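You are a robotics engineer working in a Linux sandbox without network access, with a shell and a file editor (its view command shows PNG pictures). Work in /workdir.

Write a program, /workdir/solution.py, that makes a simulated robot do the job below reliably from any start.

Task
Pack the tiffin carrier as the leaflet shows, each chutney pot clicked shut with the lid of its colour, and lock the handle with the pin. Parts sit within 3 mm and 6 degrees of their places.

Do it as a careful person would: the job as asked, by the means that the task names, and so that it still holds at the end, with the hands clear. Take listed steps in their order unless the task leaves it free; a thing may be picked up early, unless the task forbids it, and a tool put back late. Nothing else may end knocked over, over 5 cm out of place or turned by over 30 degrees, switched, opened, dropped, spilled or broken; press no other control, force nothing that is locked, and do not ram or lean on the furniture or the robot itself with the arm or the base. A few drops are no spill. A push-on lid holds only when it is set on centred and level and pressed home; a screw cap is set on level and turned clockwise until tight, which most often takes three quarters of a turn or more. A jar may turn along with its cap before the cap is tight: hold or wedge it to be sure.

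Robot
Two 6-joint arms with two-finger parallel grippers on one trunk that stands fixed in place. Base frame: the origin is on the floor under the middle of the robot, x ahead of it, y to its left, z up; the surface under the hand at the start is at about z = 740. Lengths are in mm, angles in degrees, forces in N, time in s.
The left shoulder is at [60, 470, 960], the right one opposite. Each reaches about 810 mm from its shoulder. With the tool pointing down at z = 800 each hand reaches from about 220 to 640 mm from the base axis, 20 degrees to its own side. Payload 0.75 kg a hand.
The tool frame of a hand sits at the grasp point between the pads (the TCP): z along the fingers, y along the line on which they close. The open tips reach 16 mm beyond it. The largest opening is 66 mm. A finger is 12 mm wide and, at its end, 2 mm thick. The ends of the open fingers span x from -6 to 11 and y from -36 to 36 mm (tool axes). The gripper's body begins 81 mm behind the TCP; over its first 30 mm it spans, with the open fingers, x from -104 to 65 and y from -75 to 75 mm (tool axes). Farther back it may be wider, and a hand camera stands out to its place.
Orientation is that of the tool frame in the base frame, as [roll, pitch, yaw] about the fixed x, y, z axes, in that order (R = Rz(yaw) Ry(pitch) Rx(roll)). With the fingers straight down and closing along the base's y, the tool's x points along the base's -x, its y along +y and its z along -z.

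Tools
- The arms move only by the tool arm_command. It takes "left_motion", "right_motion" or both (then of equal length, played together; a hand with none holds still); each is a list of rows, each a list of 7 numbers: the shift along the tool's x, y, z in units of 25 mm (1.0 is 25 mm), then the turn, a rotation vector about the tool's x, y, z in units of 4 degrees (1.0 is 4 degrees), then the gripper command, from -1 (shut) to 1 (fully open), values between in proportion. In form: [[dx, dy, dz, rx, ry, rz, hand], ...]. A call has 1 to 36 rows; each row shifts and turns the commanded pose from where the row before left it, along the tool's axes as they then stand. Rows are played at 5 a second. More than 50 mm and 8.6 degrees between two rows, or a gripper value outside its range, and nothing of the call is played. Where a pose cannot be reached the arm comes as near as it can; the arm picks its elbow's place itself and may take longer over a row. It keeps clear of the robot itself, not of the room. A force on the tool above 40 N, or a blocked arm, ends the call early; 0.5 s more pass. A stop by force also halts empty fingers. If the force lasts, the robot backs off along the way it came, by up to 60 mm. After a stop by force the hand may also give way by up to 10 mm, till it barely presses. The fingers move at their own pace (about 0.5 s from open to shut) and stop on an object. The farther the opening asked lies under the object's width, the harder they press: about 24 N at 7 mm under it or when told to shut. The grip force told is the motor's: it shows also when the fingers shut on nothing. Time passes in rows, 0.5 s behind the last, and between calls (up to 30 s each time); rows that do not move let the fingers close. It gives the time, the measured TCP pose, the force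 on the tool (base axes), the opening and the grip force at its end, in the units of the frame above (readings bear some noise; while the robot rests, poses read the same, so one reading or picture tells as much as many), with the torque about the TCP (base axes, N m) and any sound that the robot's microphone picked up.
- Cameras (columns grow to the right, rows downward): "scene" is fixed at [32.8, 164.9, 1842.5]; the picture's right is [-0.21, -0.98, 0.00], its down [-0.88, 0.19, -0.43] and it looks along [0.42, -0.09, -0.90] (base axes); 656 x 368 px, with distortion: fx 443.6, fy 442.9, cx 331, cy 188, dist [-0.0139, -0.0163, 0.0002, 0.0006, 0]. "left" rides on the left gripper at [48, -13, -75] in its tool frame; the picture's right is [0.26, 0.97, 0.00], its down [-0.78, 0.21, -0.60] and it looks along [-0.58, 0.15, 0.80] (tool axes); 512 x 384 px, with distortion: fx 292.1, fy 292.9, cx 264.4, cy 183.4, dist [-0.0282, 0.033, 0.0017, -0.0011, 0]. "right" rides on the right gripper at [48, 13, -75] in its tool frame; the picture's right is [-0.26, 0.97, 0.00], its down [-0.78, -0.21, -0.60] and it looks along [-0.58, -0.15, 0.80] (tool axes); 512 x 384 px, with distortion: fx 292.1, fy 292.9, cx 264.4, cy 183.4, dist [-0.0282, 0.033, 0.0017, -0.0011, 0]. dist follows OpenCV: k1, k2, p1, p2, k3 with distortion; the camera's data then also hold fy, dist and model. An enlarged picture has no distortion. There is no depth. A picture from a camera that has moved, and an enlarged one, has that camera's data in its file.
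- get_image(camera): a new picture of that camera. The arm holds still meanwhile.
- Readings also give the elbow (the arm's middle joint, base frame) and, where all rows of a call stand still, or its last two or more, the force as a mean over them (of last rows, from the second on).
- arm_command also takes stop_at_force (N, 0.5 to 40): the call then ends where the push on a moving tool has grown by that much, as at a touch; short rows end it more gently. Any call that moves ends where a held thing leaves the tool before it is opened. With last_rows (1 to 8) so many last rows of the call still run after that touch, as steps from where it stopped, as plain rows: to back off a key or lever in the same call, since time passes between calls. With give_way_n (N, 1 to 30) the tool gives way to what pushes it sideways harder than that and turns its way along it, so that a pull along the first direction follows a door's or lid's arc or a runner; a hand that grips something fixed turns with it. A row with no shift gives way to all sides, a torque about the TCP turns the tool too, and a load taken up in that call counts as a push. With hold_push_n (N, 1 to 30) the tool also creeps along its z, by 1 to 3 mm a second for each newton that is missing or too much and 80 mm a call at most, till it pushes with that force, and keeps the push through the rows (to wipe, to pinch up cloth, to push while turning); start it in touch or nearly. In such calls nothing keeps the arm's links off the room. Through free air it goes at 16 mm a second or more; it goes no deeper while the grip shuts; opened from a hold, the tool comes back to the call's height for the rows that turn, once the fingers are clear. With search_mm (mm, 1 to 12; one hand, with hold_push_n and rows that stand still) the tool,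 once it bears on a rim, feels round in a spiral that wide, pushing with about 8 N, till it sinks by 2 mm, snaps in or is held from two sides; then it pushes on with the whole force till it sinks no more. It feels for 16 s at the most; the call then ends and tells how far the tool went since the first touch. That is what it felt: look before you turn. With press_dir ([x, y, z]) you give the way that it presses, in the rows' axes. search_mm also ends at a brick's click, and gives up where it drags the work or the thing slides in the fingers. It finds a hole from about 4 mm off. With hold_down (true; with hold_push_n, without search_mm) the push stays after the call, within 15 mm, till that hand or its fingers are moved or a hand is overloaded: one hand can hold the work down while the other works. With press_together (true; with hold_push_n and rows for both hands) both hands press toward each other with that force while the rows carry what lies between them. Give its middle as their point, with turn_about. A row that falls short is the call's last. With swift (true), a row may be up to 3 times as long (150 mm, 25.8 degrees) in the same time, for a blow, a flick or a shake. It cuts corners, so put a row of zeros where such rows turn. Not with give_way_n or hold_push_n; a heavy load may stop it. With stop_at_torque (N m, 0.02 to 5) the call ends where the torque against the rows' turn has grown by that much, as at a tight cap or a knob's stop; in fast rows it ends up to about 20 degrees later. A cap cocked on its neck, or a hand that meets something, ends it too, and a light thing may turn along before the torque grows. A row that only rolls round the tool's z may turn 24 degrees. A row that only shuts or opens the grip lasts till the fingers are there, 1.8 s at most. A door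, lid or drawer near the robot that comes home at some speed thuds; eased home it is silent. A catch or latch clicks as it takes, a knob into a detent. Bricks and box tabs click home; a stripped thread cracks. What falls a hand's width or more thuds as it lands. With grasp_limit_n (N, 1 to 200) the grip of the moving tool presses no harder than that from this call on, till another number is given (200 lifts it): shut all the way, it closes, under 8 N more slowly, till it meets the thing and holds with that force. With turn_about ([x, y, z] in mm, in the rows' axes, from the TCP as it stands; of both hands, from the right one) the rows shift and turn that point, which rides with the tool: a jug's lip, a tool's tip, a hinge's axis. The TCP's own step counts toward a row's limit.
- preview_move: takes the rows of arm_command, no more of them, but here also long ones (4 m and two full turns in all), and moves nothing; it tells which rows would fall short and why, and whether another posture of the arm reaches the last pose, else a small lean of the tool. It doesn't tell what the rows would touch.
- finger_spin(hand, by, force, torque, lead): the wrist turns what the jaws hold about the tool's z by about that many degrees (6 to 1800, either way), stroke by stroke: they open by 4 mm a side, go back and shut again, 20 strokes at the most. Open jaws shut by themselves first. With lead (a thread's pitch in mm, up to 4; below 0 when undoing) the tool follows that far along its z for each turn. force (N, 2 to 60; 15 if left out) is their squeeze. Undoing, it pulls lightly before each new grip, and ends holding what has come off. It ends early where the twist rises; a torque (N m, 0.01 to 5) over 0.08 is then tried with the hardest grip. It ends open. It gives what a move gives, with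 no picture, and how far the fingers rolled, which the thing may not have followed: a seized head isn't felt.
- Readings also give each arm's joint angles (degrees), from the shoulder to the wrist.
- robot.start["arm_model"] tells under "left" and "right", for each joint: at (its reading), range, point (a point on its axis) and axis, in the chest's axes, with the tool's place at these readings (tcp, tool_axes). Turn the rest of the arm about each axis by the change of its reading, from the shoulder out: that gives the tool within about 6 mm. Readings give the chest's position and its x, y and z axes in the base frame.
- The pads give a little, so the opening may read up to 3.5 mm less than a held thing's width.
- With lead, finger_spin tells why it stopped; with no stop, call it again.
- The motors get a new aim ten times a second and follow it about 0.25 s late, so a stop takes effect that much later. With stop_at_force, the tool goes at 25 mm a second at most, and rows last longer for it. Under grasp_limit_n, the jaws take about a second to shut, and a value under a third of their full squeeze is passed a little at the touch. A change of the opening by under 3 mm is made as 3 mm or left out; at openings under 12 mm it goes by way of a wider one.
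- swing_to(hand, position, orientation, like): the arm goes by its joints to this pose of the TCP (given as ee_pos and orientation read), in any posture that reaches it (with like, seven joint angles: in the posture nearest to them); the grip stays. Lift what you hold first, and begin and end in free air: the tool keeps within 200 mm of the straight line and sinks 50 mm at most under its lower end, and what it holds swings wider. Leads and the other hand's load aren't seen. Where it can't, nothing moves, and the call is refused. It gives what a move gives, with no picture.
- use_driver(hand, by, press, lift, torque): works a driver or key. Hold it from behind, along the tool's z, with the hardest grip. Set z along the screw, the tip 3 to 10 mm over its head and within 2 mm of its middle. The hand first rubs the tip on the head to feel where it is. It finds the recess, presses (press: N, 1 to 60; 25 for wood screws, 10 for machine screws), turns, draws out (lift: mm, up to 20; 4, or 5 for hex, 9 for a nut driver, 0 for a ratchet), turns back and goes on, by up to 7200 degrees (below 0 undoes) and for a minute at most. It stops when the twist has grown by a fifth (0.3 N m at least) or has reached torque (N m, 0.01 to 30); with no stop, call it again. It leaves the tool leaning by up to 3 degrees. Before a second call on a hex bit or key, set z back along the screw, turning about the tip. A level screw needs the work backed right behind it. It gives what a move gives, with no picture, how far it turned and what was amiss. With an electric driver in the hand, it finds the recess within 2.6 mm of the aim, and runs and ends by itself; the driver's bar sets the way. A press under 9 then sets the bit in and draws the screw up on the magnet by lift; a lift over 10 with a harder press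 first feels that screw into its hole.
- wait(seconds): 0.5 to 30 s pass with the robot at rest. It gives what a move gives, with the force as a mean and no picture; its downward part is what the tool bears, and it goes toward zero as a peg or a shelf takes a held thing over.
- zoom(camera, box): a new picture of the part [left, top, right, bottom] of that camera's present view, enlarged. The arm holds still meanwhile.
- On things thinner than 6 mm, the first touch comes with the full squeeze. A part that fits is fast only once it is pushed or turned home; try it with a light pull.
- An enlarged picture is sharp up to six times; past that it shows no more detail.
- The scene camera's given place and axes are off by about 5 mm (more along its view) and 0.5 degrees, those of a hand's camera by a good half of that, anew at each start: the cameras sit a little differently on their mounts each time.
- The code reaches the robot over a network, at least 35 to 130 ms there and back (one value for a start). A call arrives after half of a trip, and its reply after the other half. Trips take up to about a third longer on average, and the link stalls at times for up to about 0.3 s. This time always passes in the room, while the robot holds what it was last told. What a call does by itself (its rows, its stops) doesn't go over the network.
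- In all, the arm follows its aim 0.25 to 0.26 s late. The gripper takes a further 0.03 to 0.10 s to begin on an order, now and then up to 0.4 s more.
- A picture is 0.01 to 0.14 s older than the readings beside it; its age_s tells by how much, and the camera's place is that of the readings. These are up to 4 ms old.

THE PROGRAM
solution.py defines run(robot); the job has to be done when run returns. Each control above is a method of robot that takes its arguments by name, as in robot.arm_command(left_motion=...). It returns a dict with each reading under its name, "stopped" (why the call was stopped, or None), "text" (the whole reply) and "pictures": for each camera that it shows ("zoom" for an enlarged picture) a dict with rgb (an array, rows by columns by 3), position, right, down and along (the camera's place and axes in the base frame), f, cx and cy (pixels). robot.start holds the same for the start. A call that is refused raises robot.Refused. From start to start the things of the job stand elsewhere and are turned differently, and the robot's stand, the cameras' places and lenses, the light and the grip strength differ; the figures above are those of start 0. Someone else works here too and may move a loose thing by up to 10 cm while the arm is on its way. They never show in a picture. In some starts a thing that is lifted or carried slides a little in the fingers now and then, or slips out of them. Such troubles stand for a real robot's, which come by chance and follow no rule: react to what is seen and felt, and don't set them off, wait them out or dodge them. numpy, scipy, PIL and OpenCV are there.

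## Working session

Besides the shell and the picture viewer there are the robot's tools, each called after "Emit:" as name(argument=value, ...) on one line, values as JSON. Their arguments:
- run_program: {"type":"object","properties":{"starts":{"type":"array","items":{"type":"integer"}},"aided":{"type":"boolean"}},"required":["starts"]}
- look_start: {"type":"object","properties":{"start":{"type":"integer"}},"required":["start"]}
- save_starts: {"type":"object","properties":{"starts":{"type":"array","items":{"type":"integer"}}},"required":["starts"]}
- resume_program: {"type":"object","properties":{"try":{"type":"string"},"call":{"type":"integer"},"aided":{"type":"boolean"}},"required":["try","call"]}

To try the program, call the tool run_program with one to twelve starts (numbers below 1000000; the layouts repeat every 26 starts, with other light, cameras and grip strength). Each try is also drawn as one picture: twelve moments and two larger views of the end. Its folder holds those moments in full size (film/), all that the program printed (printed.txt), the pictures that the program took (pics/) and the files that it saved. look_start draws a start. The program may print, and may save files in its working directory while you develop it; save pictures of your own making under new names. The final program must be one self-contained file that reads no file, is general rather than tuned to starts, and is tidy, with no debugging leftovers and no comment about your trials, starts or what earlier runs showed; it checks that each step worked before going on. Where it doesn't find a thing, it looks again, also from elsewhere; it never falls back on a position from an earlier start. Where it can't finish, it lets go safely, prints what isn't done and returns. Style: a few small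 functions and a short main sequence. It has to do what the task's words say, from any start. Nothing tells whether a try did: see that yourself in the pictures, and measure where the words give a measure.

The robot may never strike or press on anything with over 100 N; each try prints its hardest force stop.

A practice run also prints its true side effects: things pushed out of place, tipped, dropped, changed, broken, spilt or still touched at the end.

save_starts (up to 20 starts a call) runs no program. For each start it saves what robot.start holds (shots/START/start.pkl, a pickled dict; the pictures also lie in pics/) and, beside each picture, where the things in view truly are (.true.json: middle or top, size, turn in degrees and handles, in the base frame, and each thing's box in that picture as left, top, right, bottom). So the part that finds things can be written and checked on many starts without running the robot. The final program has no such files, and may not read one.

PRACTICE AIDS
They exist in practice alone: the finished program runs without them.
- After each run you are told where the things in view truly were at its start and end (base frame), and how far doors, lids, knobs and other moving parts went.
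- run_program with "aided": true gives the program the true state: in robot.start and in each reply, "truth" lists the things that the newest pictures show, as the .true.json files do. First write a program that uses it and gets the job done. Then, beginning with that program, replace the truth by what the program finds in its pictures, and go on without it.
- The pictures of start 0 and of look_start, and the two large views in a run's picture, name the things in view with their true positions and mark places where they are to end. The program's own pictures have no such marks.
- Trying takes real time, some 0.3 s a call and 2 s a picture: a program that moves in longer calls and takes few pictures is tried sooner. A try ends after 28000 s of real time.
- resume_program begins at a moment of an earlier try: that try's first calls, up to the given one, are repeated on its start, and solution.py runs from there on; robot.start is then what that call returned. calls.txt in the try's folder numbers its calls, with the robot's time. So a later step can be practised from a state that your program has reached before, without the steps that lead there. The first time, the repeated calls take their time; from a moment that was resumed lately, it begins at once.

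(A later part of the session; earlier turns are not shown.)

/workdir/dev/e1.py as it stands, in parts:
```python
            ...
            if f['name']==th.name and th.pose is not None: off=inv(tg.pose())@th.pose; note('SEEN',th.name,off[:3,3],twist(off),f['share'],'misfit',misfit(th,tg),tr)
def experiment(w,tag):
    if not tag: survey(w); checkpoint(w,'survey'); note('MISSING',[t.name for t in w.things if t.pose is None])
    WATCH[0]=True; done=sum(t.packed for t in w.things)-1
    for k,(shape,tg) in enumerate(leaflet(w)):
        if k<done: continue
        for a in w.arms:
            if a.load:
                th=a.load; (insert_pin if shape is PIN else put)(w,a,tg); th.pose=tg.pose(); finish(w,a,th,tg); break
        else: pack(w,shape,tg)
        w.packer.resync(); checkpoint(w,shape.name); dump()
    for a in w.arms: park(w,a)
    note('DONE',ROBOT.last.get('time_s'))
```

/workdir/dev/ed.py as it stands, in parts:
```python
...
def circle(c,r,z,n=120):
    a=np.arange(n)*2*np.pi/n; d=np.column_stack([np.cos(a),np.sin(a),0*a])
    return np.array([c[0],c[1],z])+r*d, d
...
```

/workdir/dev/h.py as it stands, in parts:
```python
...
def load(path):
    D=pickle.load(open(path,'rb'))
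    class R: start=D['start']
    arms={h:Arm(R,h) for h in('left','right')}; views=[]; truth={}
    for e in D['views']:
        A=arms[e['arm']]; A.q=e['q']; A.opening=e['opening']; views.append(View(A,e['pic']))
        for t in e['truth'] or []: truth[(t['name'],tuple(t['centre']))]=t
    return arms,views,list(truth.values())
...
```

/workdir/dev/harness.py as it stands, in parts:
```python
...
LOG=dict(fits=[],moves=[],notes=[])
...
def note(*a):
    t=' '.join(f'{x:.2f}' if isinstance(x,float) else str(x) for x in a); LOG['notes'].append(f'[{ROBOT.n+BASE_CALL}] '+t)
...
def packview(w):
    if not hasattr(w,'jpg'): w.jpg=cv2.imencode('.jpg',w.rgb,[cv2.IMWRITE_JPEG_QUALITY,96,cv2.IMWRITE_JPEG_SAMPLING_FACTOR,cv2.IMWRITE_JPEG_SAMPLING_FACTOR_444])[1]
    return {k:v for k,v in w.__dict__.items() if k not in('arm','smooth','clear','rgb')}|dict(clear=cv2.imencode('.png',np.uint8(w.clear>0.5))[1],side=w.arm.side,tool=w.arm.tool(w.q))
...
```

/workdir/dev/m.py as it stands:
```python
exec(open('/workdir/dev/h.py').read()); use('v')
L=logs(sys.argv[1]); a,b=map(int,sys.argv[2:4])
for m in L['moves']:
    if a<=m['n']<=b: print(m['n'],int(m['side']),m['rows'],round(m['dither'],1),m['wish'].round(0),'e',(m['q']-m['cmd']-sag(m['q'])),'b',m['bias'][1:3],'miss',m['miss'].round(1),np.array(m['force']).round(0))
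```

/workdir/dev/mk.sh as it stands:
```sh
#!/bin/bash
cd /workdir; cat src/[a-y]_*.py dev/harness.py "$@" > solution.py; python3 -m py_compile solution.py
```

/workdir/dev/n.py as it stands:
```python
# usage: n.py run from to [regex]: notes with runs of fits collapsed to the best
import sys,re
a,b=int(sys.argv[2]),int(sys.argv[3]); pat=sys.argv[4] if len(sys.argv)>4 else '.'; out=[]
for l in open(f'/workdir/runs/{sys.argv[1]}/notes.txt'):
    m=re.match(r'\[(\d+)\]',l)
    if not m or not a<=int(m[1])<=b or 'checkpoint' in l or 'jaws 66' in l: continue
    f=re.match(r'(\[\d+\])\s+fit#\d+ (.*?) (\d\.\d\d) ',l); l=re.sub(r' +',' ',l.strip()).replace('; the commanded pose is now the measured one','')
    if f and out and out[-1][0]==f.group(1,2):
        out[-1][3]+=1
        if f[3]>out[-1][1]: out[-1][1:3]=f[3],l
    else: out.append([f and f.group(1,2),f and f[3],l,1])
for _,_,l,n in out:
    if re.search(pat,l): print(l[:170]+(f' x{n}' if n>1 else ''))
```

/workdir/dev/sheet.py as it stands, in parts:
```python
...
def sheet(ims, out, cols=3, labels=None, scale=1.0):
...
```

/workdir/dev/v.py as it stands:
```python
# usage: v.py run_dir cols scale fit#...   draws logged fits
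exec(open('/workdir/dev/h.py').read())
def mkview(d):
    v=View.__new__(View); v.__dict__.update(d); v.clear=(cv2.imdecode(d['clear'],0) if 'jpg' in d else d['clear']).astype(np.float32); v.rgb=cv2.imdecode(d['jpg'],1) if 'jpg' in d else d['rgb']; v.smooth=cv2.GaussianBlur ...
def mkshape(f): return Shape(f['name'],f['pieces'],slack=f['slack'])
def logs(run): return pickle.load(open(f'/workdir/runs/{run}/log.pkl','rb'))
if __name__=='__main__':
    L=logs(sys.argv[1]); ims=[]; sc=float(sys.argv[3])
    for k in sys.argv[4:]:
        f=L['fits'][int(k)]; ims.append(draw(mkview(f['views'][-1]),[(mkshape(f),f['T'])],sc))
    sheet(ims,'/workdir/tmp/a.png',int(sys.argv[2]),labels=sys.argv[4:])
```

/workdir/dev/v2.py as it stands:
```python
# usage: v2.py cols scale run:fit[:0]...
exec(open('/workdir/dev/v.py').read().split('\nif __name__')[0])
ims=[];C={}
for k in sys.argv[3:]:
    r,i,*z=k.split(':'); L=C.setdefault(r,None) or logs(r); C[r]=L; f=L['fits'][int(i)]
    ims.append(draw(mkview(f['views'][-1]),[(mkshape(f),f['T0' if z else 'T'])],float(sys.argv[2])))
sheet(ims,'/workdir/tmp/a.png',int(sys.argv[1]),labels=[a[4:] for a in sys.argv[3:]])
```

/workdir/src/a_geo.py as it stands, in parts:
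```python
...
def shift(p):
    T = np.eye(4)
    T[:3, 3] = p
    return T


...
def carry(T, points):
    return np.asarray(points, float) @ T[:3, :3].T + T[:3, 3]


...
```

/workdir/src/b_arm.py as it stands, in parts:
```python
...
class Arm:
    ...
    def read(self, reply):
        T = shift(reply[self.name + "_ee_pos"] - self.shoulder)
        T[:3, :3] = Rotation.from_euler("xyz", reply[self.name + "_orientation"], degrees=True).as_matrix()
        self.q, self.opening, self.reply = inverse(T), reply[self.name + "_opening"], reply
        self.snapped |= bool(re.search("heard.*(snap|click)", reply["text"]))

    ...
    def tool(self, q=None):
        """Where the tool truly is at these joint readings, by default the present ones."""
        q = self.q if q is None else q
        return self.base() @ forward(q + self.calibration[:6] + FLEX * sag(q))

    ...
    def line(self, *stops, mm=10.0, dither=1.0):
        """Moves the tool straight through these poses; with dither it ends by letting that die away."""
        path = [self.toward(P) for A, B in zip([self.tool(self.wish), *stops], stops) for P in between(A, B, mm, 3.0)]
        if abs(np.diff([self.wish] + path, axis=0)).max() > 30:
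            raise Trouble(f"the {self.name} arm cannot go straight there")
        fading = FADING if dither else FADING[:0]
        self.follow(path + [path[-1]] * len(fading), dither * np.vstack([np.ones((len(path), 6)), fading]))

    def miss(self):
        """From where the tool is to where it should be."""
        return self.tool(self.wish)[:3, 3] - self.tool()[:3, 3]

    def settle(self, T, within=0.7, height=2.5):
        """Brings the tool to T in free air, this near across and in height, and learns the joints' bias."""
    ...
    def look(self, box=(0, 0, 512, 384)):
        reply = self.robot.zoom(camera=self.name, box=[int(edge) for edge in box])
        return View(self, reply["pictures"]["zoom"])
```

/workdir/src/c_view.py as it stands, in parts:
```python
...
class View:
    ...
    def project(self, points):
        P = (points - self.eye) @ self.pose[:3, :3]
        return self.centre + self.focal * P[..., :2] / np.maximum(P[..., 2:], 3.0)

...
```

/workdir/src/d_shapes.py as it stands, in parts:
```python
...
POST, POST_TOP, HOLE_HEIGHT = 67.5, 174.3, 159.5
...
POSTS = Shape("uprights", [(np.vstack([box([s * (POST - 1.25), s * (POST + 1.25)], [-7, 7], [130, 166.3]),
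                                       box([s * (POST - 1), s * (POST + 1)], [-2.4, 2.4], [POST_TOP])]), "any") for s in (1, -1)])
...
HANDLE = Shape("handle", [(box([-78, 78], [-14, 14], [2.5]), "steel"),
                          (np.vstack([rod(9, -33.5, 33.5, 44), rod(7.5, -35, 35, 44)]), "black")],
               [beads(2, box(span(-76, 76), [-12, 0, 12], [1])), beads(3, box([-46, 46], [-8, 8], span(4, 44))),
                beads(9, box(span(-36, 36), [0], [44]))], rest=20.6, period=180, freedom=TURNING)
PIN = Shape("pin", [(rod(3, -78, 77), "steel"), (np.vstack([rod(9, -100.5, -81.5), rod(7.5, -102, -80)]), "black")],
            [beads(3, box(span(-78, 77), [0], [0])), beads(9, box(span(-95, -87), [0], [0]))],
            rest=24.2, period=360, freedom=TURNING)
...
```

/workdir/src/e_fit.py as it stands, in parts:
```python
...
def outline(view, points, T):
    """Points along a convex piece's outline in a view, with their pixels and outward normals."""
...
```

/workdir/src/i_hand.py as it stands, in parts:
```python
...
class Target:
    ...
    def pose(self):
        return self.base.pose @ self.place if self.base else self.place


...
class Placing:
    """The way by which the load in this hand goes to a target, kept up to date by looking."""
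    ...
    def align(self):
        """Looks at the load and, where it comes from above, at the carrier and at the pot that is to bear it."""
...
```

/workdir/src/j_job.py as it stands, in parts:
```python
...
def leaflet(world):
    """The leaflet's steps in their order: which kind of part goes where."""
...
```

View /workdir/tmp/a.png

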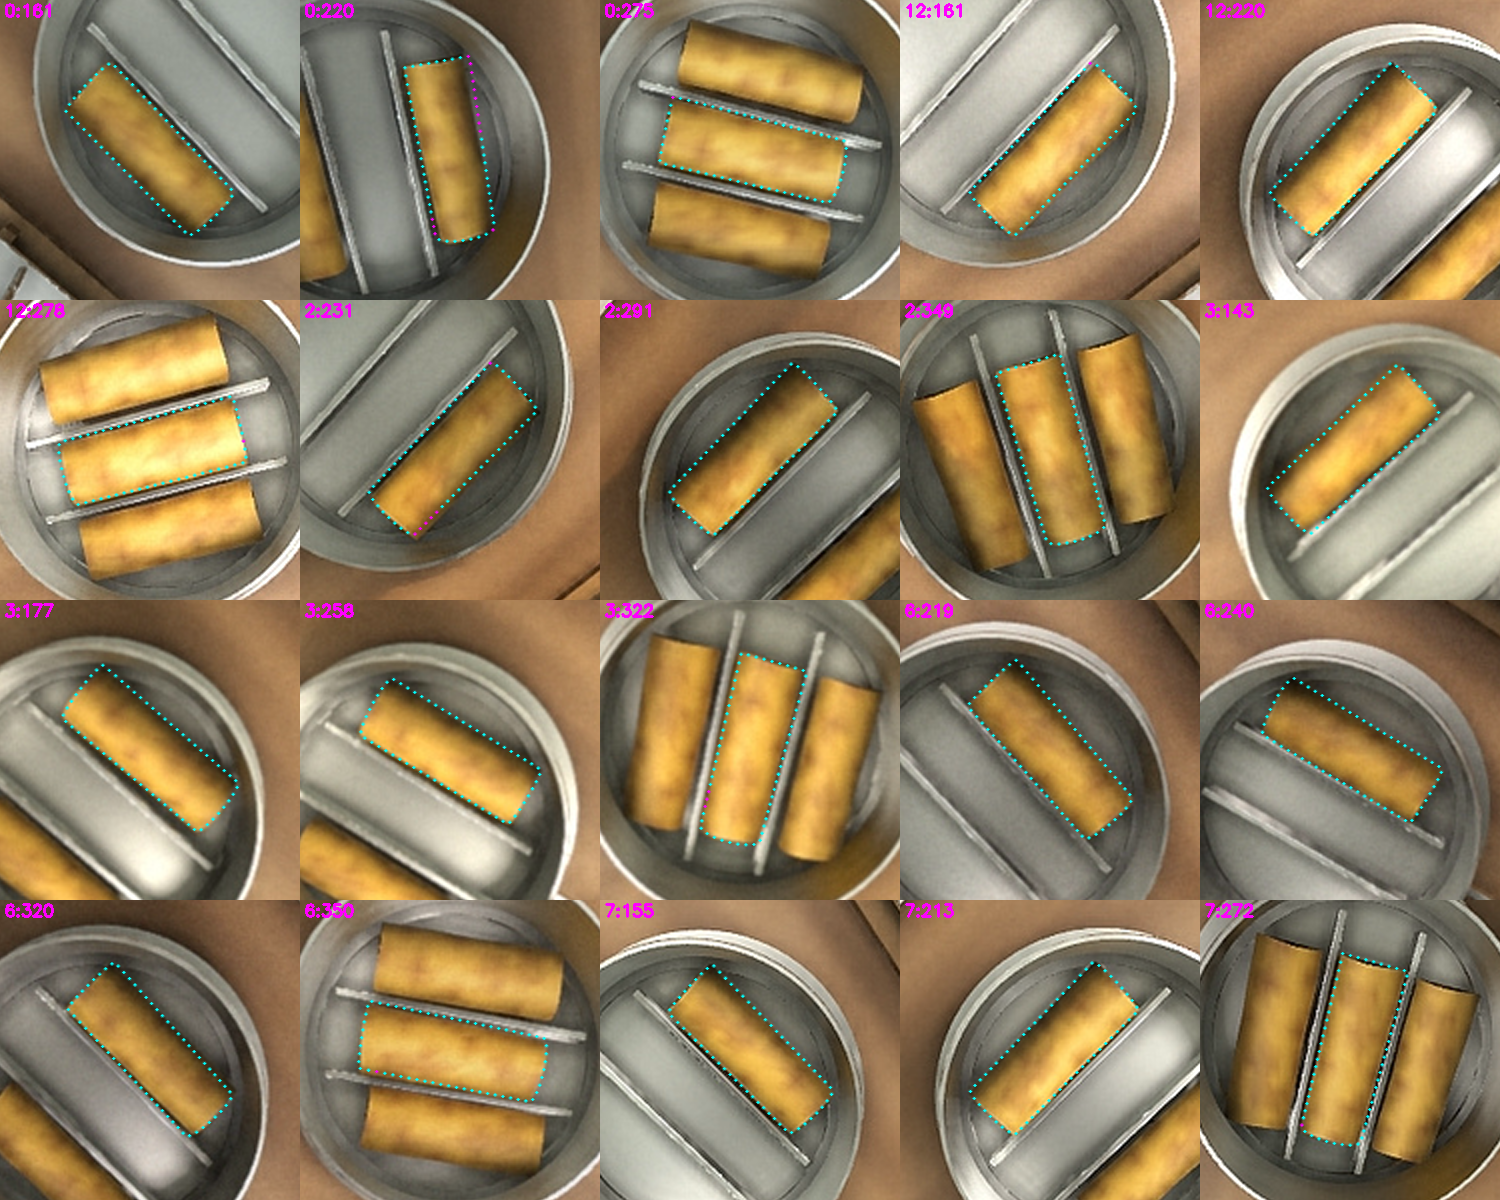

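```bash
cd /workdir && for s in 0 2 3 6 7 8 9 12; do echo "== $s"; python3 dev/n.py 023_start$s 0 3000 'PRINT' | cut -c1-150; done
```

```text
== 0
[830] PRINT the laddoo is not where it was
[1021] PRINT the handle does not go down into its place
== 2
[84] PRINT the left arm stopped: stopped in row 4 (left hand): the held thing left the tool
[117] PRINT the left arm stopped: stopped in row 5 (left hand): the held thing left the tool
[958] PRINT the laddoo does not sit well in its place
== 3
[95] PRINT the left arm stopped: stopped in row 13 (left hand): the held thing left the tool
[177] PRINT the cheela roll does not sit well in its place
[205] PRINT something is in the way at the cheela roll
[235] PRINT something is in the way at the cheela roll
[595] PRINT the red lid is not where it was
[797] PRINT the laddoo is not to be seen in its place
[885] PRINT the left arm stopped: stopped in row 4 (left hand): the held thing left the tool
[967] PRINT the left arm stopped: stopped in row 6 (left hand): the held thing left the tool
[1240] PRINT the pin is not to be seen in its place
[1328] PRINT the pin is not in sight
[1423] PRINT the pin is not where it was
[1451] PRINT no grip reaches the pin
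[1557] PRINT the pin is not where it was
[1665] PRINT the pin is not where it was
[1667] PRINT EXC the pin could not be packed
== 6
[140] PRINT the left arm stopped: stopped in row 5 (left hand): the held thing left the tool
[219] PRINT the cheela roll does not sit well in its place
[785] PRINT the laddoo is not to be seen in its place
[806] PRINT the laddoo is not to be seen in its place
[827] PRINT the laddoo is not to be seen in its place
[904] PRINT the laddoo is not to be seen in its place
[1039] PRINT the left arm stopped: stopped in row 8 (left hand): the held thing left the tool
[1176] PRINT the left arm stopped: stopped in row 4 (left hand): the held thing left the tool
[1225] PRINT the laddoo is not to be seen in its place
[1265] PRINT the left arm stopped: stopped in row 7 (left hand): the held thing left the tool
[1271] PRINT the left arm stopped: stopped in row 5 (left hand): the held thing left the tool
[1291] PRINT no grip reaches the laddoo
[1388] PRINT no grip reaches the laddoo
[1506] PRINT the left arm stopped: stopped in row 4 (left hand): the held thing left the tool
[1512] PRINT the laddoo sits badly in the hand
[1516] PRINT the laddoo sits badly in the hand
[1521] PRINT the laddoo sits badly in the hand
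[1525] PRINT the laddoo sits badly in the hand
[1529] PRINT the laddoo sits badly in the hand
[1529] PRINT EXC the laddoo could not be packed
== 7
== 8
[311] PRINT the carrier is not where it was
[354] PRINT the carrier is not where it was
== 9
[84] PRINT the left arm stopped: stopped in row 6 (left hand): the held thing left the tool
[331] PRINT the left arm stopped: stopped in row 5 (left hand): the held thing left the tool
[904] PRINT the laddoo is not to be seen in its place
[971] PRINT the right arm stopped: stopped in row 3 (right hand): the held thing left the tool
== 12
[288] PRINT the three-well tin is not where it was
[464] PRINT no grip reaches the green lid
[564] PRINT no grip reaches the green lid
[582] PRINT no grip reaches the green lid
[600] PRINT no grip reaches the green lid
[618] PRINT no grip reaches the green lid
[636] PRINT no grip reaches the green lid
[636] PRINT EXC the green lid could not be packed
```

```bash
cd /workdir && python3 dev/n.py 023_start3 1184 1260 | cut -c1-260; grep thread runs/023_start*/notes.txt | cut -c1-330
```

```text
[1184] PLAN pin right 0.22 l15 t0 d0 [289.8 172.3 763. ] -> [480.3 181.1 899.7]
[1188] fit#494 tiffin lid 0.54 [ 0.7 -0.3 -0.4] [0. 0. 0.]
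[1192] fit#495 pin 0.93 [ 0.3 -0.5 -0. ] [ 0. 0. -0.]
[1195] fit#496 pin 0.92 [ 0.2 -0.2 0.5] [ 0. 0. -0.1]
[1198] jaws 0.00 -> 16.60 F 32.80 miss [1. 0.5 1.4] [1. 0.5 1.3]
[1201] fit#497 pin hand 0.91 [ 0.3 1.1 -1.1] [1.2 0.3 0.1]
[1206] fit#498 pin hand 0.67 [ 0.1 0. -0.2] [ 0.1 -0.3 -0.2]
[1213] thread calls 7 [[0.1, 0.3, -2.4], [0.2, -0.1, 0.3], [-8.6, 11.4, 2.7], [1.6, 0.3, 2.8], [-1.4, -0.4, -0.6], [-0.0, 0.2, 0.2], [1.2, 0.2, 2.2]]
[1233] thread calls 18 [[-0.5, 1.6, 2.1], [-2.9, 1.7, 0.1], [-6.6, 4.0, -4.3], [-8.6, 6.0, 7.1], [-4.8, 4.4, 3.6], [-2.6, 3.7, -0.4], [-2.4, 1.2, -4.0], [-2.1, 1.9, -2.5]
[1235] jaws 22.00 -> 22.10 F 1.60 miss [-1. 0.6 -3.6] [-0.5 0.1 -3.6]
[1240] fit#499 tiffin lid 0.47 [ 1.7 -1. 0.1] [0. 0. 0.]
[1240] fit#500 pin 0.26 [-1.7 -1.2 0.2] [ 0.1 -1.2 -1.3]
[1240] SEEN pin [ 1. 1.7 -0.1] [0. 0. 0.] 0.26 misfit 0.74 []
[1240] PRINT the pin is not to be seen in its place
[1250] fit#501 pin 0.31 [-0.1 -0.2 1.5] [-0.3 -2.3 -0.1]
runs/023_start0/notes.txt:[1135]   thread calls 2 [[-0.7, 0.3, -0.0], [-0.7, 0.7, -0.8]]
runs/023_start0/notes.txt:[1140]   thread calls 3 [[0.7, 0.5, -0.3], [-0.7, 0.5, -0.2], [-1.5, 1.4, -0.9]]
runs/023_start2/notes.txt:[1159]   thread calls 3 [[-0.6, -0.2, -0.8], [0.6, -0.2, 0.1], [0.9, 0.9, -0.6]]
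runs/023_start2/notes.txt:[1165]   thread calls 4 [[0.7, 1.2, -0.5], [0.1, -1.2, -1.5], [0.2, -0.6, 0.0], [0.3, -1.2, -0.8]]
runs/023_start3/notes.txt:[1213]   thread calls 7 [[0.1, 0.3, -2.4], [0.2, -0.1, 0.3], [-8.6, 11.4, 2.7], [1.6, 0.3, 2.8], [-1.4, -0.4, -0.6], [-0.0, 0.2, 0.2], [1.2, 0.2, 2.2]]
runs/023_start3/notes.txt:[1233]   thread calls 18 [[-0.5, 1.6, 2.1], [-2.9, 1.7, 0.1], [-6.6, 4.0, -4.3], [-8.6, 6.0, 7.1], [-4.8, 4.4, 3.6], [-2.6, 3.7, -0.4], [-2.4, 1.2, -4.0], [-2.1, 1.9, -2.5], [-1.2, 1.5, 0.4], [-2.0, -0.3, -0.4], [0.3, 0.3, 1.3], [-0.7, -0.1, -5.1]]
runs/023_start7/notes.txt:[959]   thread calls 4 [[-0.5, 0.4, 2.0], [1.2, -0.7, 2.2], [-0.6, -0.1, 0.3], [-0.2, 0.5, -1.6]]
runs/023_start7/notes.txt:[964]   thread calls 3 [[0.7, -0.4, -1.3], [0.5, 0.1, 0.2], [-0.1, -0.3, -0.2]]
runs/023_start8/notes.txt:[893]   thread calls 6 [[5.0, 3.2, 5.6], [-1.9, -2.1, -0.5], [-0.8, -1.2, -0.1], [0.0, -1.2, 1.5], [0.8, -0.5, -0.1], [0.5, 0.2, 1.0]]
runs/023_start8/notes.txt:[899]   thread calls 4 [[-0.7, -1.0, -0.1], [0.6, -0.5, -0.6], [0.1, -0.3, -0.7], [0.3, -1.3, -0.0]]
runs/023_start9/notes.txt:[1160]   thread calls 4 [[0.4, -0.0, 1.1], [-0.0, 1.3, 0.8], [0.5, -0.3, -0.5], [0.2, -0.7, -0.8]]
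runs/023_start9/notes.txt:[1167]   thread calls 5 [[0.7, -0.5, -1.1], [-0.2, 0.1, -1.1], [-0.2, 0.0, -2.0], [-0.2, -0.1, -0.1], [0.5, -0.2, -1.6]]
```

```bash
cd /workdir && python3 dev/m.py 023_start3 1203 1237; python3 dev/v2.py 3 1.0 023_start3:497 023_start3:498 023_start3:500 023_start3:501 023_start0:0 | head; grep -n "pin\|handle" runs/023_start3/notes.txt | grep -v "fit#" | head -20 | cut -c1-200
```

```text
1203 -1 20 0.0 [ 50.  26.  98. -69.  28.   9.] e [ 0.05  0.01  0.41  0.15 -0.23 -0.26] b [-0.06 -0.18] miss [1.5 0.2 1.2] [-2. -1. -1.]
1205 -1 20 1.4 [ 50.  26.  98. -69.  28.   9.] e [ 0.03  0.1   0.3  -0.02 -0.15 -0.07] b [-0.06 -0.18] miss [0.8 0.2 1.2] [ 1.  2. -2.]
1207 -1 21 1.4 [ 51.  28.  95. -66.  29.   7.] e [ 0.02 -0.21  0.19  0.13  0.09  0.04] b [-0.06 -0.18] miss [ 0.1  0.3 -2.4] [-1. -1. -1.]
1208 -1 20 1.4 [ 51.  28.  95. -66.  29.   7.] e [ 0.08 -0.    0.06  0.35  0.24 -0.22] b [ 0.07 -0.19] miss [ 0.2 -0.1  0.3] [-0. -0.  1.]
1209 -1 24 1.4 [ 53.  30.  91. -63.  31.   5.] e [-1.22  0.06  0.31  0.28  0.52 -0.95] b [ 0.07 -0.19] miss [-8.6 11.4  2.7] [-2. -7. -2.]
1210 -1 21 1.4 [ 51.  28.  95. -66.  29.   7.] e [ 0.1   0.05  0.36  0.42  0.01 -0.5 ] b [ 0.07 -0.19] miss [1.6 0.3 2.8] [-1. -2. -1.]
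1211 -1 20 1.4 [ 51.  28.  95. -66.  29.   7.] e [-0.06  0.11 -0.13  0.88  0.03 -1.08] b [ 0.01 -0.27] miss [-1.4 -0.4 -0.6] [ 2.  1. -2.]
1212 -1 20 1.4 [ 51.  28.  95. -66.  29.   7.] e [ 0.04  0.07  0.07  0.52  0.17 -0.87] b [-0.04 -0.11] miss [-0.   0.2  0.2] [ 2.  3. -1.]
1213 -1 24 1.4 [ 53.  30.  91. -63.  31.   5.] e [ 0.18  0.21  0.14  0.52  0.38 -0.9 ] b [-0.04 -0.11] miss [1.2 0.2 2.2] [-1. -1. -2.]
1215 -1 43 1.4 [ 60.  49.  55. -46.  46. -12.] e [ 0.6  -0.38 -0.09  0.2   0.34 -0.15] b [-0.04 -0.11] miss [ 4.6 -4.1 -6.4] [-4. -6.  1.]
1216 -1 20 1.4 [ 60.  49.  55. -46.  46. -12.] e [ 0.61 -0.16  0.32  0.38  0.1  -0.79] b [-0.04 -0.11] miss [ 5.8 -3.5 -0.9] [-6. -7. -1.]
1217 -1 20 1.4 [ 60.  49.  55. -46.  46. -12.] e [ 0.86 -0.1   0.34  0.35 -0.14 -0.73] b [ 0.06 -0.22] miss [ 5.3 -4.2  0.2] [-6. -8. -2.]
1218 -1 20 1.4 [ 60.  49.  55. -46.  46. -12.] e [ 0.98  0.05 -0.33  0.21  0.12 -0.41] b [ 0.08 -0.27] miss [ 3.  -4.5 -2.8] [2. 9. 2.]
1219 -1 20 1.4 [ 60.  49.  55. -46.  46. -12.] e [ 0.76  0.1   0.45  0.66  0.01 -0.95] b [ 0.03 -0.07] miss [2.1 0.5 4.8] [-6. -8. -2.]
1220 -1 20 1.4 [ 60.  49.  55. -46.  46. -12.] e [ 0.93  0.09 -0.29  0.46  0.26 -0.83] b [-0.01 -0.18] miss [ 1.4 -2.3 -2. ] [-3. -2. -1.]
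1221 -1 20 1.4 [ 60.  49.  55. -46.  46. -12.] e [ 0.73  0.08  0.26  0.57 -0.01 -0.73] b [-0.03 -0.06] miss [0.4 0.5 2.2] [-7. -7. -1.]
1222 -1 20 1.4 [ 60.  49.  55. -46.  46. -12.] e [ 0.61  0.05  0.31  0.75  0.07 -0.94] b [-0.04 -0.1 ] miss [-0.5  1.6  2.1] [-6. -9. -2.]
1223 -1 20 1.4 [ 60.  49.  55. -46.  46. -12.] e [ 0.49  0.24 -0.21  0.46  0.32 -0.72] b [-0.04 -0.15] miss [-2.9  1.7  0.1] [-4. -6. -2.]
1224 -1 24 1.4 [ 61.  54.  47. -44.  49. -15.] e [ 0.03 -0.05 -0.45  0.89  0.42 -0.94] b [-0.08 -0.08] miss [-6.6  4.  -4.3] [ -7. -11.  -1.]
1225 -1 21 1.4 [ 60.  49.  56. -47.  44. -10.] e [-0.2   0.95 -0.39  0.53  0.17 -0.69] b [-0.08 -0.08] miss [-8.6  6.   7.1] [ 2.  3. -3.]
1226 -1 20 1.4 [ 60.  49.  56. -47.  44. -10.] e [-0.18  0.5   0.32  0.11 -0.3  -0.14] b [-0.38  0.15] miss [-4.8  4.4  3.6] [ 3.  5. -2.]
1227 -1 20 1.4 [ 60.  49.  56. -47.  44. -10.] e [-0.17  0.12  0.52  0.21 -0.04 -0.44] b [-0.43 -0.03] miss [-2.6  3.7 -0.4] [-2. -3. -2.]
1228 -1 20 1.4 [ 60.  49.  56. -47.  44. -10.] e [-0.23  0.06 -0.07  0.85  0.08 -1.21] b [-0.32 -0.2 ] miss [-2.4  1.2 -4. ] [-2. -5. -2.]
1229 -1 20 1.4 [ 60.  49.  56. -47.  44. -10.] e [-0.2   0.11 -0.08  0.5   0.44 -0.88] b [-0.25 -0.12] miss [-2.1  1.9 -2.5] [-4. -8. -2.]
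1230 -1 20 1.4 [ 60.  49.  56. -47.  44. -10.] e [-0.18  0.23  0.1   0.35  0.28 -0.52] b [-0.21 -0.07] miss [-1.2  1.5  0.4] [-4. -6. -1.]
1231 -1 20 1.4 [ 60.  49.  56. -47.  44. -10.] e [-0.24  0.49 -0.49  0.56  0.24 -0.82] b [-0.22 -0.08] miss [-2.  -0.3 -0.4] [3. 6. 0.]
1232 -1 20 1.4 [ 60.  49.  56. -47.  44. -10.] e [-0.1   0.32  0.13  0.3   0.12 -0.5 ] b [-0.27  0.04] miss [0.3 0.3 1.3] [-3. -6. -1.]
1233 -1 24 1.4 [ 61.  53.  48. -44.  48. -14.] e [-0.22 -0.18  0.02  0.68  0.05 -0.88] b [-0.28  0.01] miss [-0.7 -0.1 -5.1] [-3. -7. -1.]
1234 -1 20 1.4 [ 61.  54.  47. -44.  48. -14.] e [-0.2   0.04 -0.18  0.6   0.41 -0.9 ] b [-0.28  0.01] miss [-1.   0.6 -3.6] [ -4. -10.  -1.]
1236 -1 6 0.0 [ 62.  49.  52. -45.  48. -12.] e [-0.08  0.32  0.01  0.11  0.06 -0.25] b [-0.28  0.01] miss [-0.2 -0.3 -0.1] [-0. -1. -2.]
1237 -1 3 0.0 [ 63.  44.  59. -47.  49.  -9.] e [-0.22  0.07  0.24  0.51 -0.23 -0.54] b [-0.28  0.01] miss [-0.3  0.  -1. ] [-1. -3. -1.]
745:[1113] PLAN handle left 0.05 l-5 t10 d0 [339.5 159.6 760.2] -> [480.7 181.2 892.4]
750:[1126] checkpoint holding handle t 3387.20
760:[1183] SEEN handle [-1.   0.5 -1. ] [-0.2 -1.6 -0.3] 0.82 misfit 0.44 [([1.0, 0.0, 177.0], 1.0, 0)]
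761:[1184] checkpoint handle t 3647.20
762:[1184] PLAN pin right 0.22 l15 t0 d0 [289.8 172.3 763. ] -> [480.3 181.1 899.7]
769:[1202] checkpoint holding pin t 3703.30
777:[1240] SEEN pin [ 1.   1.7 -0.1] [0. 0. 0.] 0.26 misfit 0.74 []
778:[1240] PRINT the pin is not to be seen in its place
785:[1319] FOUND pin None []
790:[1328] PRINT the pin is not in sight
796:[1407] FOUND pin [550.7 744.6 763. ] []
801:[1416] PLAN pin left 1.02 l-5 t0 d0 [550.7 744.6 763. ] -> [481.5 180.3 899.8]
805:[1423] PRINT the pin is not where it was
812:[1442] FOUND pin [709.8 -93.2 764.2] []
817:[1451] PRINT no grip reaches the pin
826:[1540] FOUND pin [550.6 734.4 761.9] []
831:[1549] PLAN pin left 1.02 l-5 t0 d0 [550.6 734.4 761.9] -> [481.7 180.1 899.9]
835:[1557] PRINT the pin is not where it was
844:[1645] FOUND pin [550.7 807.7 763.5] []
849:[1654] PLAN pin left 1.04 l-5 t0 d0 [550.7 807.7 763.5] -> [481.7 180.1 899.7]
```

View /workdir/tmp/a.png

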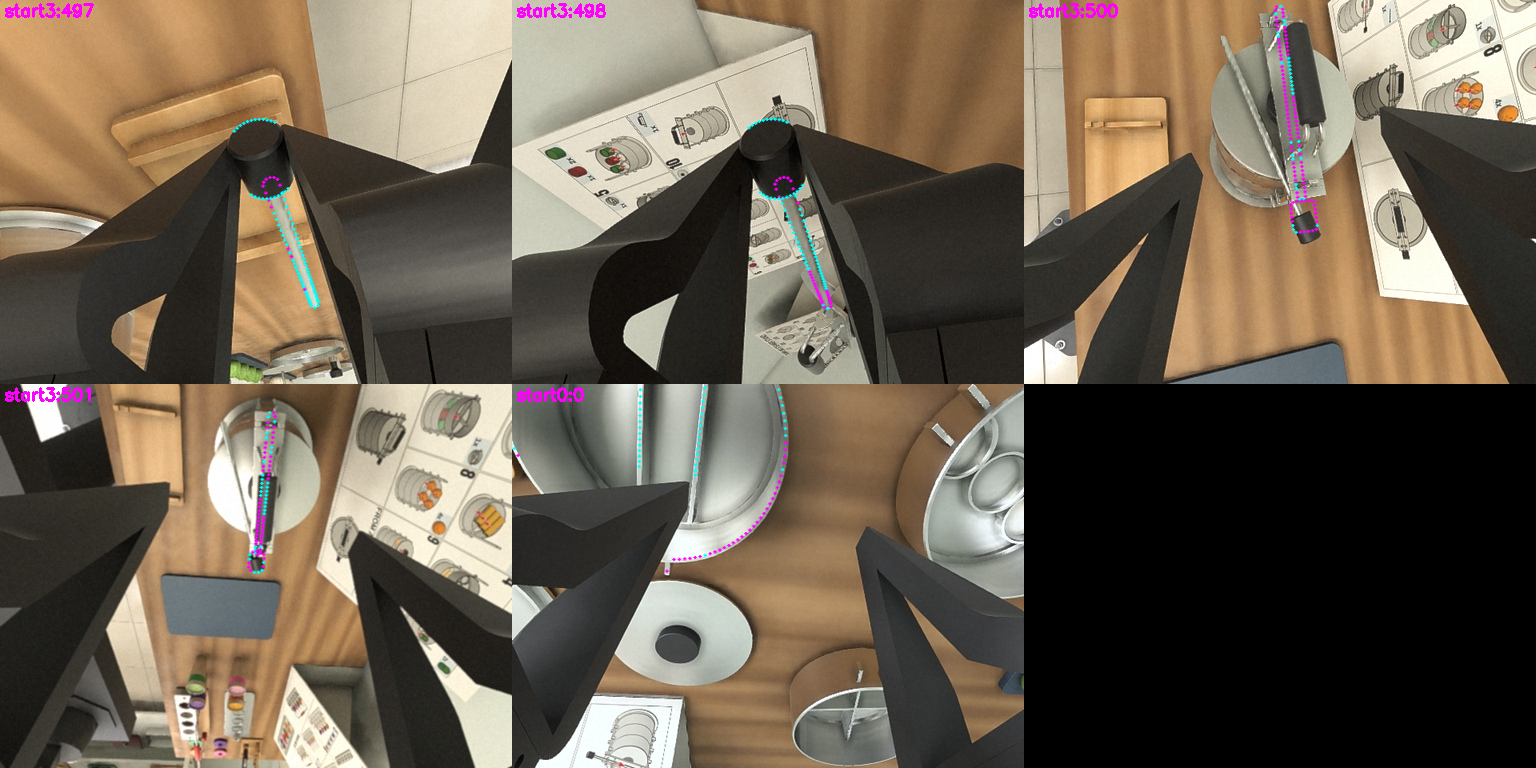

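```bash
cd /workdir && cat > dev/t39.py <<'E'
exec(open('/workdir/dev/v.py').read().split('\nif __name__')[0])
L=logs('023_start3'); ims=[]
for i,b in ((500,(140,0,400,260)),(501,(130,0,390,260)),(494,(130,0,390,260))):
    v=mkview(L['fits'][i]['views'][0]); ims.append(cv2.resize(v.rgb[b[1]:b[3],b[0]:b[2]],None,fx=2.3,fy=2.3,interpolation=cv2.INTER_CUBIC))
sheet(ims,'/workdir/tmp/a.png',3)
E
python3 dev/t39.py; ls runs/023_start3/pics | tail -5; ls runs/023_start3/film; sed -n 1,3p runs/023_start3/calls.txt; sed -n 1205,1216p runs/023_start3/calls.txt | cut -c1-200
```

```text
985_zoom.png
990_zoom.json
990_zoom.png
996_zoom.json
996_zoom.png
00_0s.png
01_78s.png
02_215s.png
03_443s.png
04_865s.png
05_1199s.png
06_1655s.png
07_2266s.png
08_3113s.png
09_3637s.png
10_4250s.png
11_4759s.png
1 0.8 s swing_to
2 1.7 s swing_to
3 6.8 s arm_command
1205 3714.5 s arm_command
1206 3714.7 s zoom
1207 3719.9 s arm_command
1208 3725.0 s arm_command
1209 3730.9 s arm_command
1210 3736.1 s arm_command
1211 3741.2 s arm_command
1212 3746.3 s arm_command
1213 3752.2 s arm_command
1214 3760.1 s arm_command
1215 3762.5 s arm_command
1216 3767.6 s arm_command
```

View /workdir/tmp/a.png

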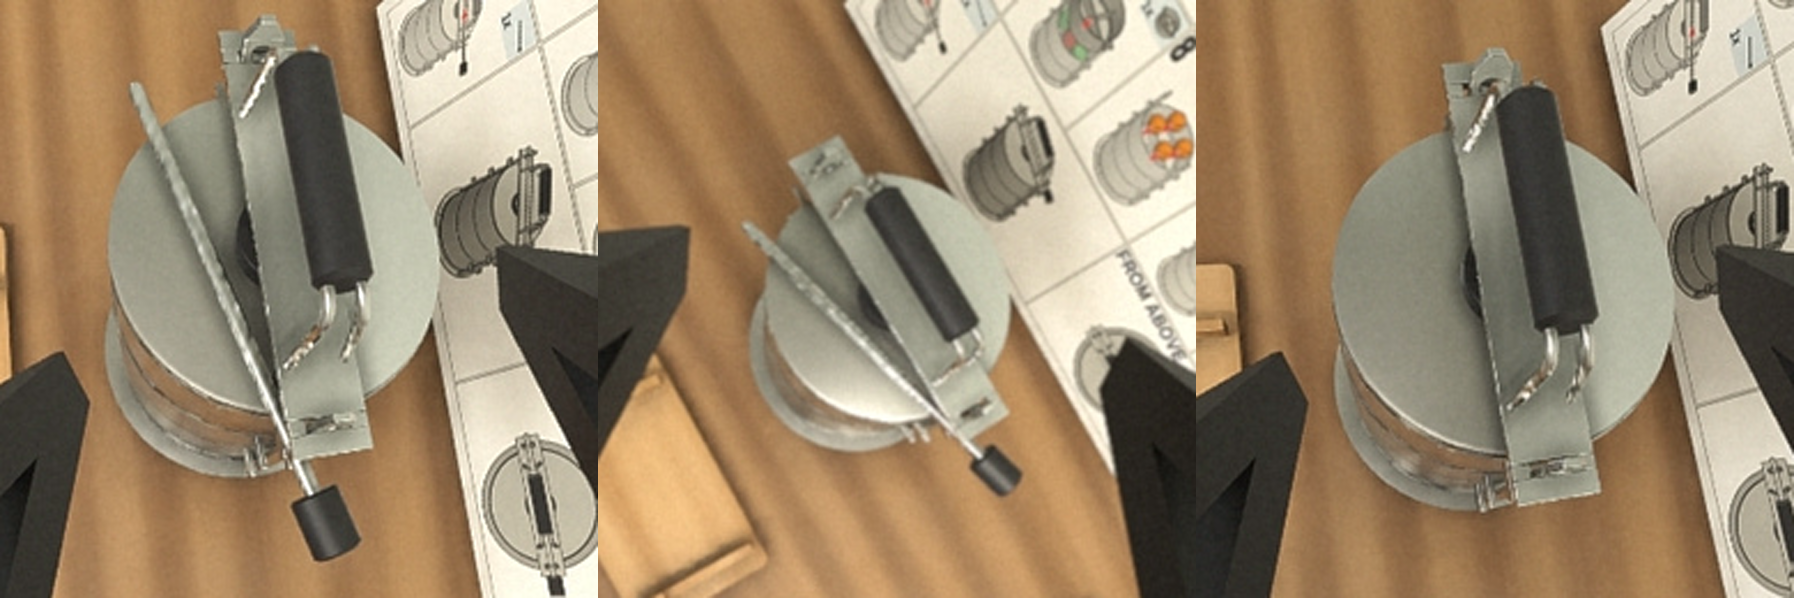

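```bash
cd /workdir && cat > dev/t40.py <<'E'
exec(open('/workdir/dev/v.py').read().split('\nif __name__')[0])
ims=[];lb=[]
for st in (0,2,3,7,8,9):
    run=f'023_start{st}'; L=logs(run)
    ck=[s for f in sorted(glob.glob(f'/workdir/runs/{run}/ck_*.pkl')) for s in [pickle.load(open(f,'rb'))] if s['tag']=='holding pin'][0]
    f=[f for f in L['fits'] if f['name']=='pin' and f['n']>ck['call']][0]; v=mkview(f['views'][0]); C=ck['things'][0][0]
    v.clear[:]=1
    u=v.project(carry(C,[[0,0,150]]))[0].astype(int); S=4
    im=cv2.resize(v.rgb,None,fx=S,fy=S,interpolation=cv2.INTER_CUBIC)
    for sh,T in ((POSTS,C),(HANDLE,ck['things'][5][0]),(PIN,f['T'])):
        for p,_ in sh.pieces:
            for a in outline(v,p,T)[1]: cv2.circle(im,tuple(np.round((a+.5)*S).astype(int)),1,(255,0,0) if sh is POSTS else (0,255,255),-1)
    im=np.pad(im,((400,400),(400,400),(0,0))); ims.append(im[S*u[1]+400-330:S*u[1]+400+200,S*u[0]+400-250:S*u[0]+400+250]); lb.append(f'{st} {v.arm.name if hasattr(v,"arm") else v.side}')
sheet(ims,'/workdir/tmp/a.png',3,labels=lb)
E
python3 dev/t40.py
```

```text
(no output)
```

View /workdir/tmp/a.png

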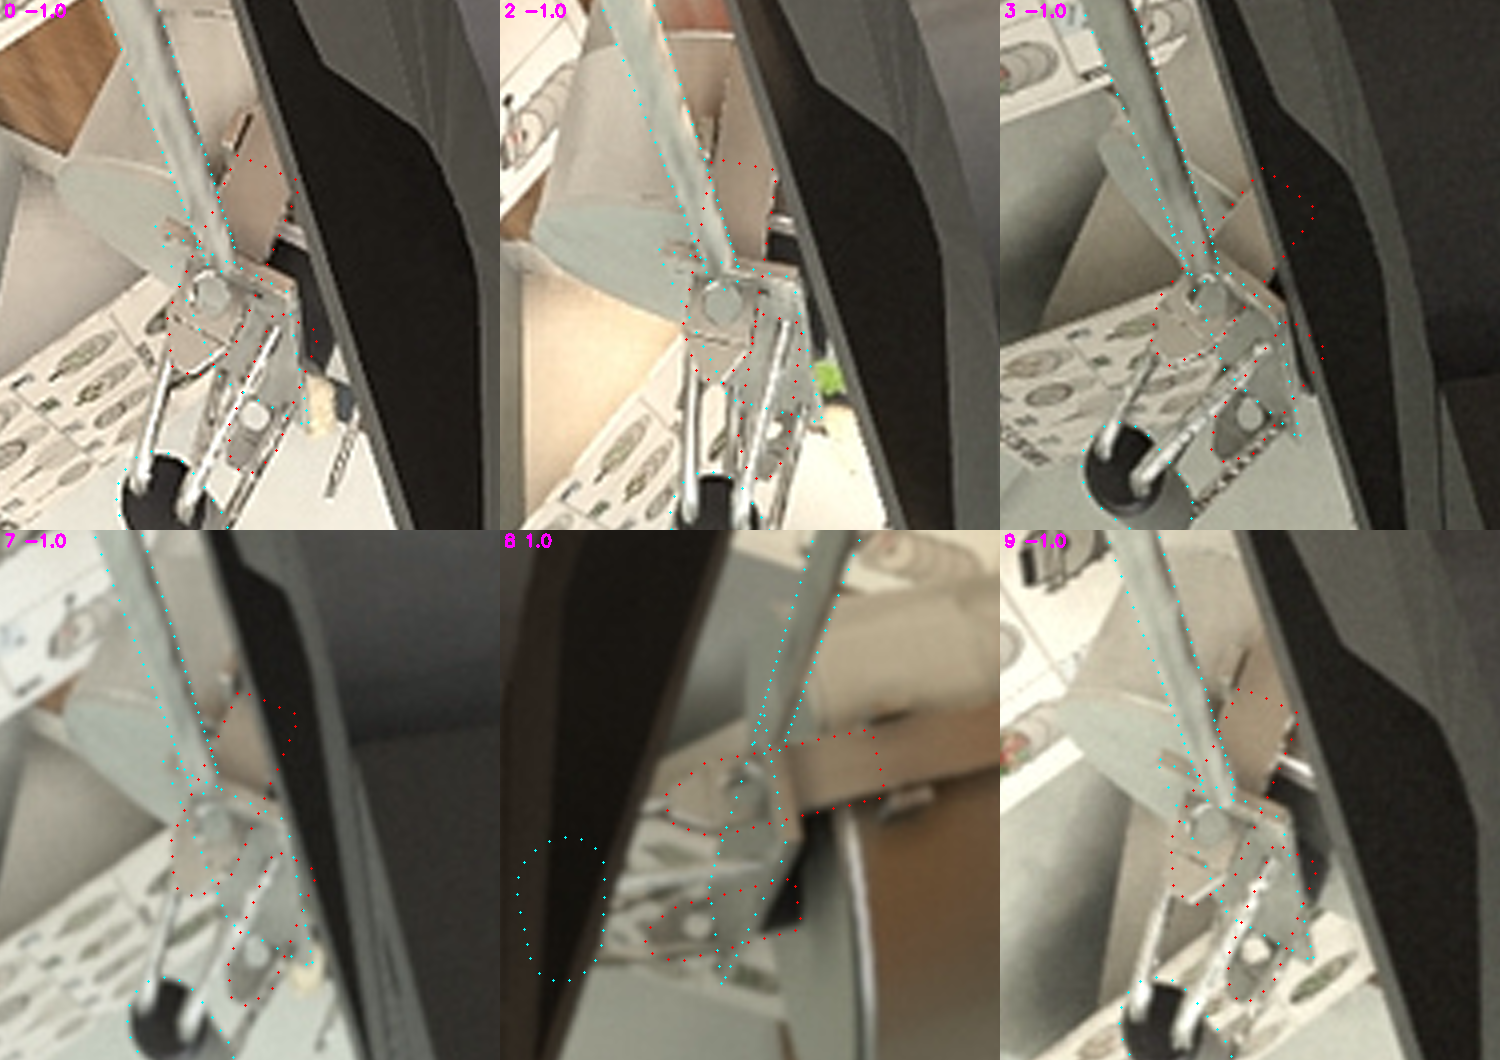

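```bash
cd /workdir && python3 - <<'E'
import re
s=open('dev/e1.py').read()
head=s[:s.index('def experiment')]
open('dev/e2.py','w').write(head+'''
def true_pin():
    T=ROBOT.last.get('truth') or []; C=[t for t in T if t['name']=='tiffin carrier']; P=[t for t in T if 'pin' in t['name'].split()]
    return [(t['name'][:8],t['centre'],t['yaw'],t['tilt']) for t in C+P]
def snap(w,arm,tag):
    full=arm.look(); u=full.project(carry(w.carrier.pose,[[-POST,0,HOLE_HEIGHT],[POST,0,HOLE_HEIGHT]])); k=np.argmin([np.linalg.norm(p-full.eye) for p in carry(w.carrier.pose,[[-POST,0,HOLE_HEIGHT],[POST,0,HOLE_HEIGHT]])])
    c=np.clip(u[k],[80,60],[432,324]); z=arm.look([*(c-[80,60]),*(c+[80,60])])
    LOG.setdefault('snaps',[]).append(dict(tag=tag,views=[packview(full),packview(z)],C=w.carrier.pose,H=w.things[5].pose,P=arm.tool()@arm.hold,hold=arm.hold,truth=true_pin()))
    note('snap',tag,true_pin(),(arm.tool()@arm.hold@shift(PIN.middle))[:3,3],arm.miss())
def experiment(w,tag):
    WATCH[0]=True
    arm=[a for a in w.arms if a.load][0]; th=arm.load; target=list(leaflet(w))[-1][1]
    placing=Placing(w,arm,target); placing.align(); snap(w,arm,'far')
    ahead,middle=target.pose()[:3,0],target.pose()[:3,3]
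    for aside in (0,3.5,0):
        T=shift(aside*np.cross(Z,ahead))@placing.tool(-154*ahead); arm.settle(T,.8,.8); snap(w,arm,f'start{aside}')
        arm.line(shift(18*ahead)@T,mm=4.0); snap(w,arm,f'in{aside}')
    arm.line(shift(60*ahead)@T,mm=4.0); snap(w,arm,'60')
    arm.line(shift(135*ahead)@T,mm=4.0); snap(w,arm,'135')
''')
E
dev/mk.sh dev/e2.py
```

```text
(no output)
```

Emit:
resume_program(try="023_start3", call=1202, aided=true)

```text
start 3: the program ran to its end; ended at 3803 s after 38 calls; force stops 0; side effects: tf pin is still touched; picture: runs/024_start3/film.png
truly, at the start (base frame, mm): tiffin carrier middle [481.0, 177.0, 827.0], turned -88.0 degrees; ribbed tin middle [364.0, 365.0, 764.0], turned -90.0 degrees; three well tin middle [335.0, 547.0, 764.0], turned -94.0 degrees; quartered tin middle [540.0, 536.0, 764.0], turned 35.0 degrees; cheela roll middle [552.0, -40.0, 753.0], turned -109.0 degrees; cheela roll middle [358.0, -109.0, 761.0], turned 170.0 degrees; cheela roll middle [301.0, -181.0, 761.0], turned -153.0 degrees; laddoo middle [332.0, -280.0, 756.0], turned 40.0 degrees; laddoo middle [588.0, -117.0, 756.0], turned 126.0 degrees; laddoo middle [505.0, -210.0, 764.0], turned -90.0 degrees; laddoo middle [637.0, -263.0, 756.0], turned -77.0 degrees; green chutney pot middle [413.0, 55.0, 753.0], turned 3.0 degrees; red chutney pot middle [478.0, 56.0, 753.0], turned 98.0 degrees; green chutney pot middle [319.0, -28.0, 753.0], turned -161.0 degrees; tiffin lid middle [507.0, 354.0, 749.0], turned -87.0 degrees; carrying handle middle [339.0, 157.0, 786.0], turned -92.0 degrees
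truly, at the end (base frame, mm): tiffin carrier middle [470.0, 247.0, 836.0], turned -99.0 degrees; ribbed tin middle [470.0, 238.0, 780.0], turned -98.0 degrees; three well tin middle [469.0, 245.0, 821.0], turned 81.0 degrees; quartered tin middle [470.0, 253.0, 862.0], turned -98.0 degrees; green chutney pot middle [462.0, 207.0, 821.0], turned -66.0 degrees; red chutney pot middle [468.0, 245.0, 814.0], turned -15.0 degrees; tiffin lid middle [470.0, 259.0, 889.0], turned -95.0 degrees; carrying handle middle [469.0, 263.0, 925.0], turned -99.0 degrees; tiffin pin middle [475.0, 130.0, 908.0], turned -155.0 degrees; green pot lid middle [462.0, 209.0, 833.0], turned 136.0 degrees; red pot lid middle [468.0, 247.0, 826.0], turned 36.0 degrees; tiffin leaflet middle [699.0, 180.0, 873.0], turned -90.0 degrees; handle rest middle [317.0, 168.0, 752.0], turned -92.0 degrees; lunch board middle [420.0, -158.0, 744.0], turned -90.0 degrees; pink kulfi mould middle [465.0, -340.0, 782.0], turned -90.0 degrees; steamer plate middle [378.0, 763.0, 751.0], turned -90.0 degrees
resumed holding pin 0.4
calls 38 real 158 cpu 2
```

```bash
cd /workdir; ls runs | tail -2
```

```text
023_start9
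024_start3
```

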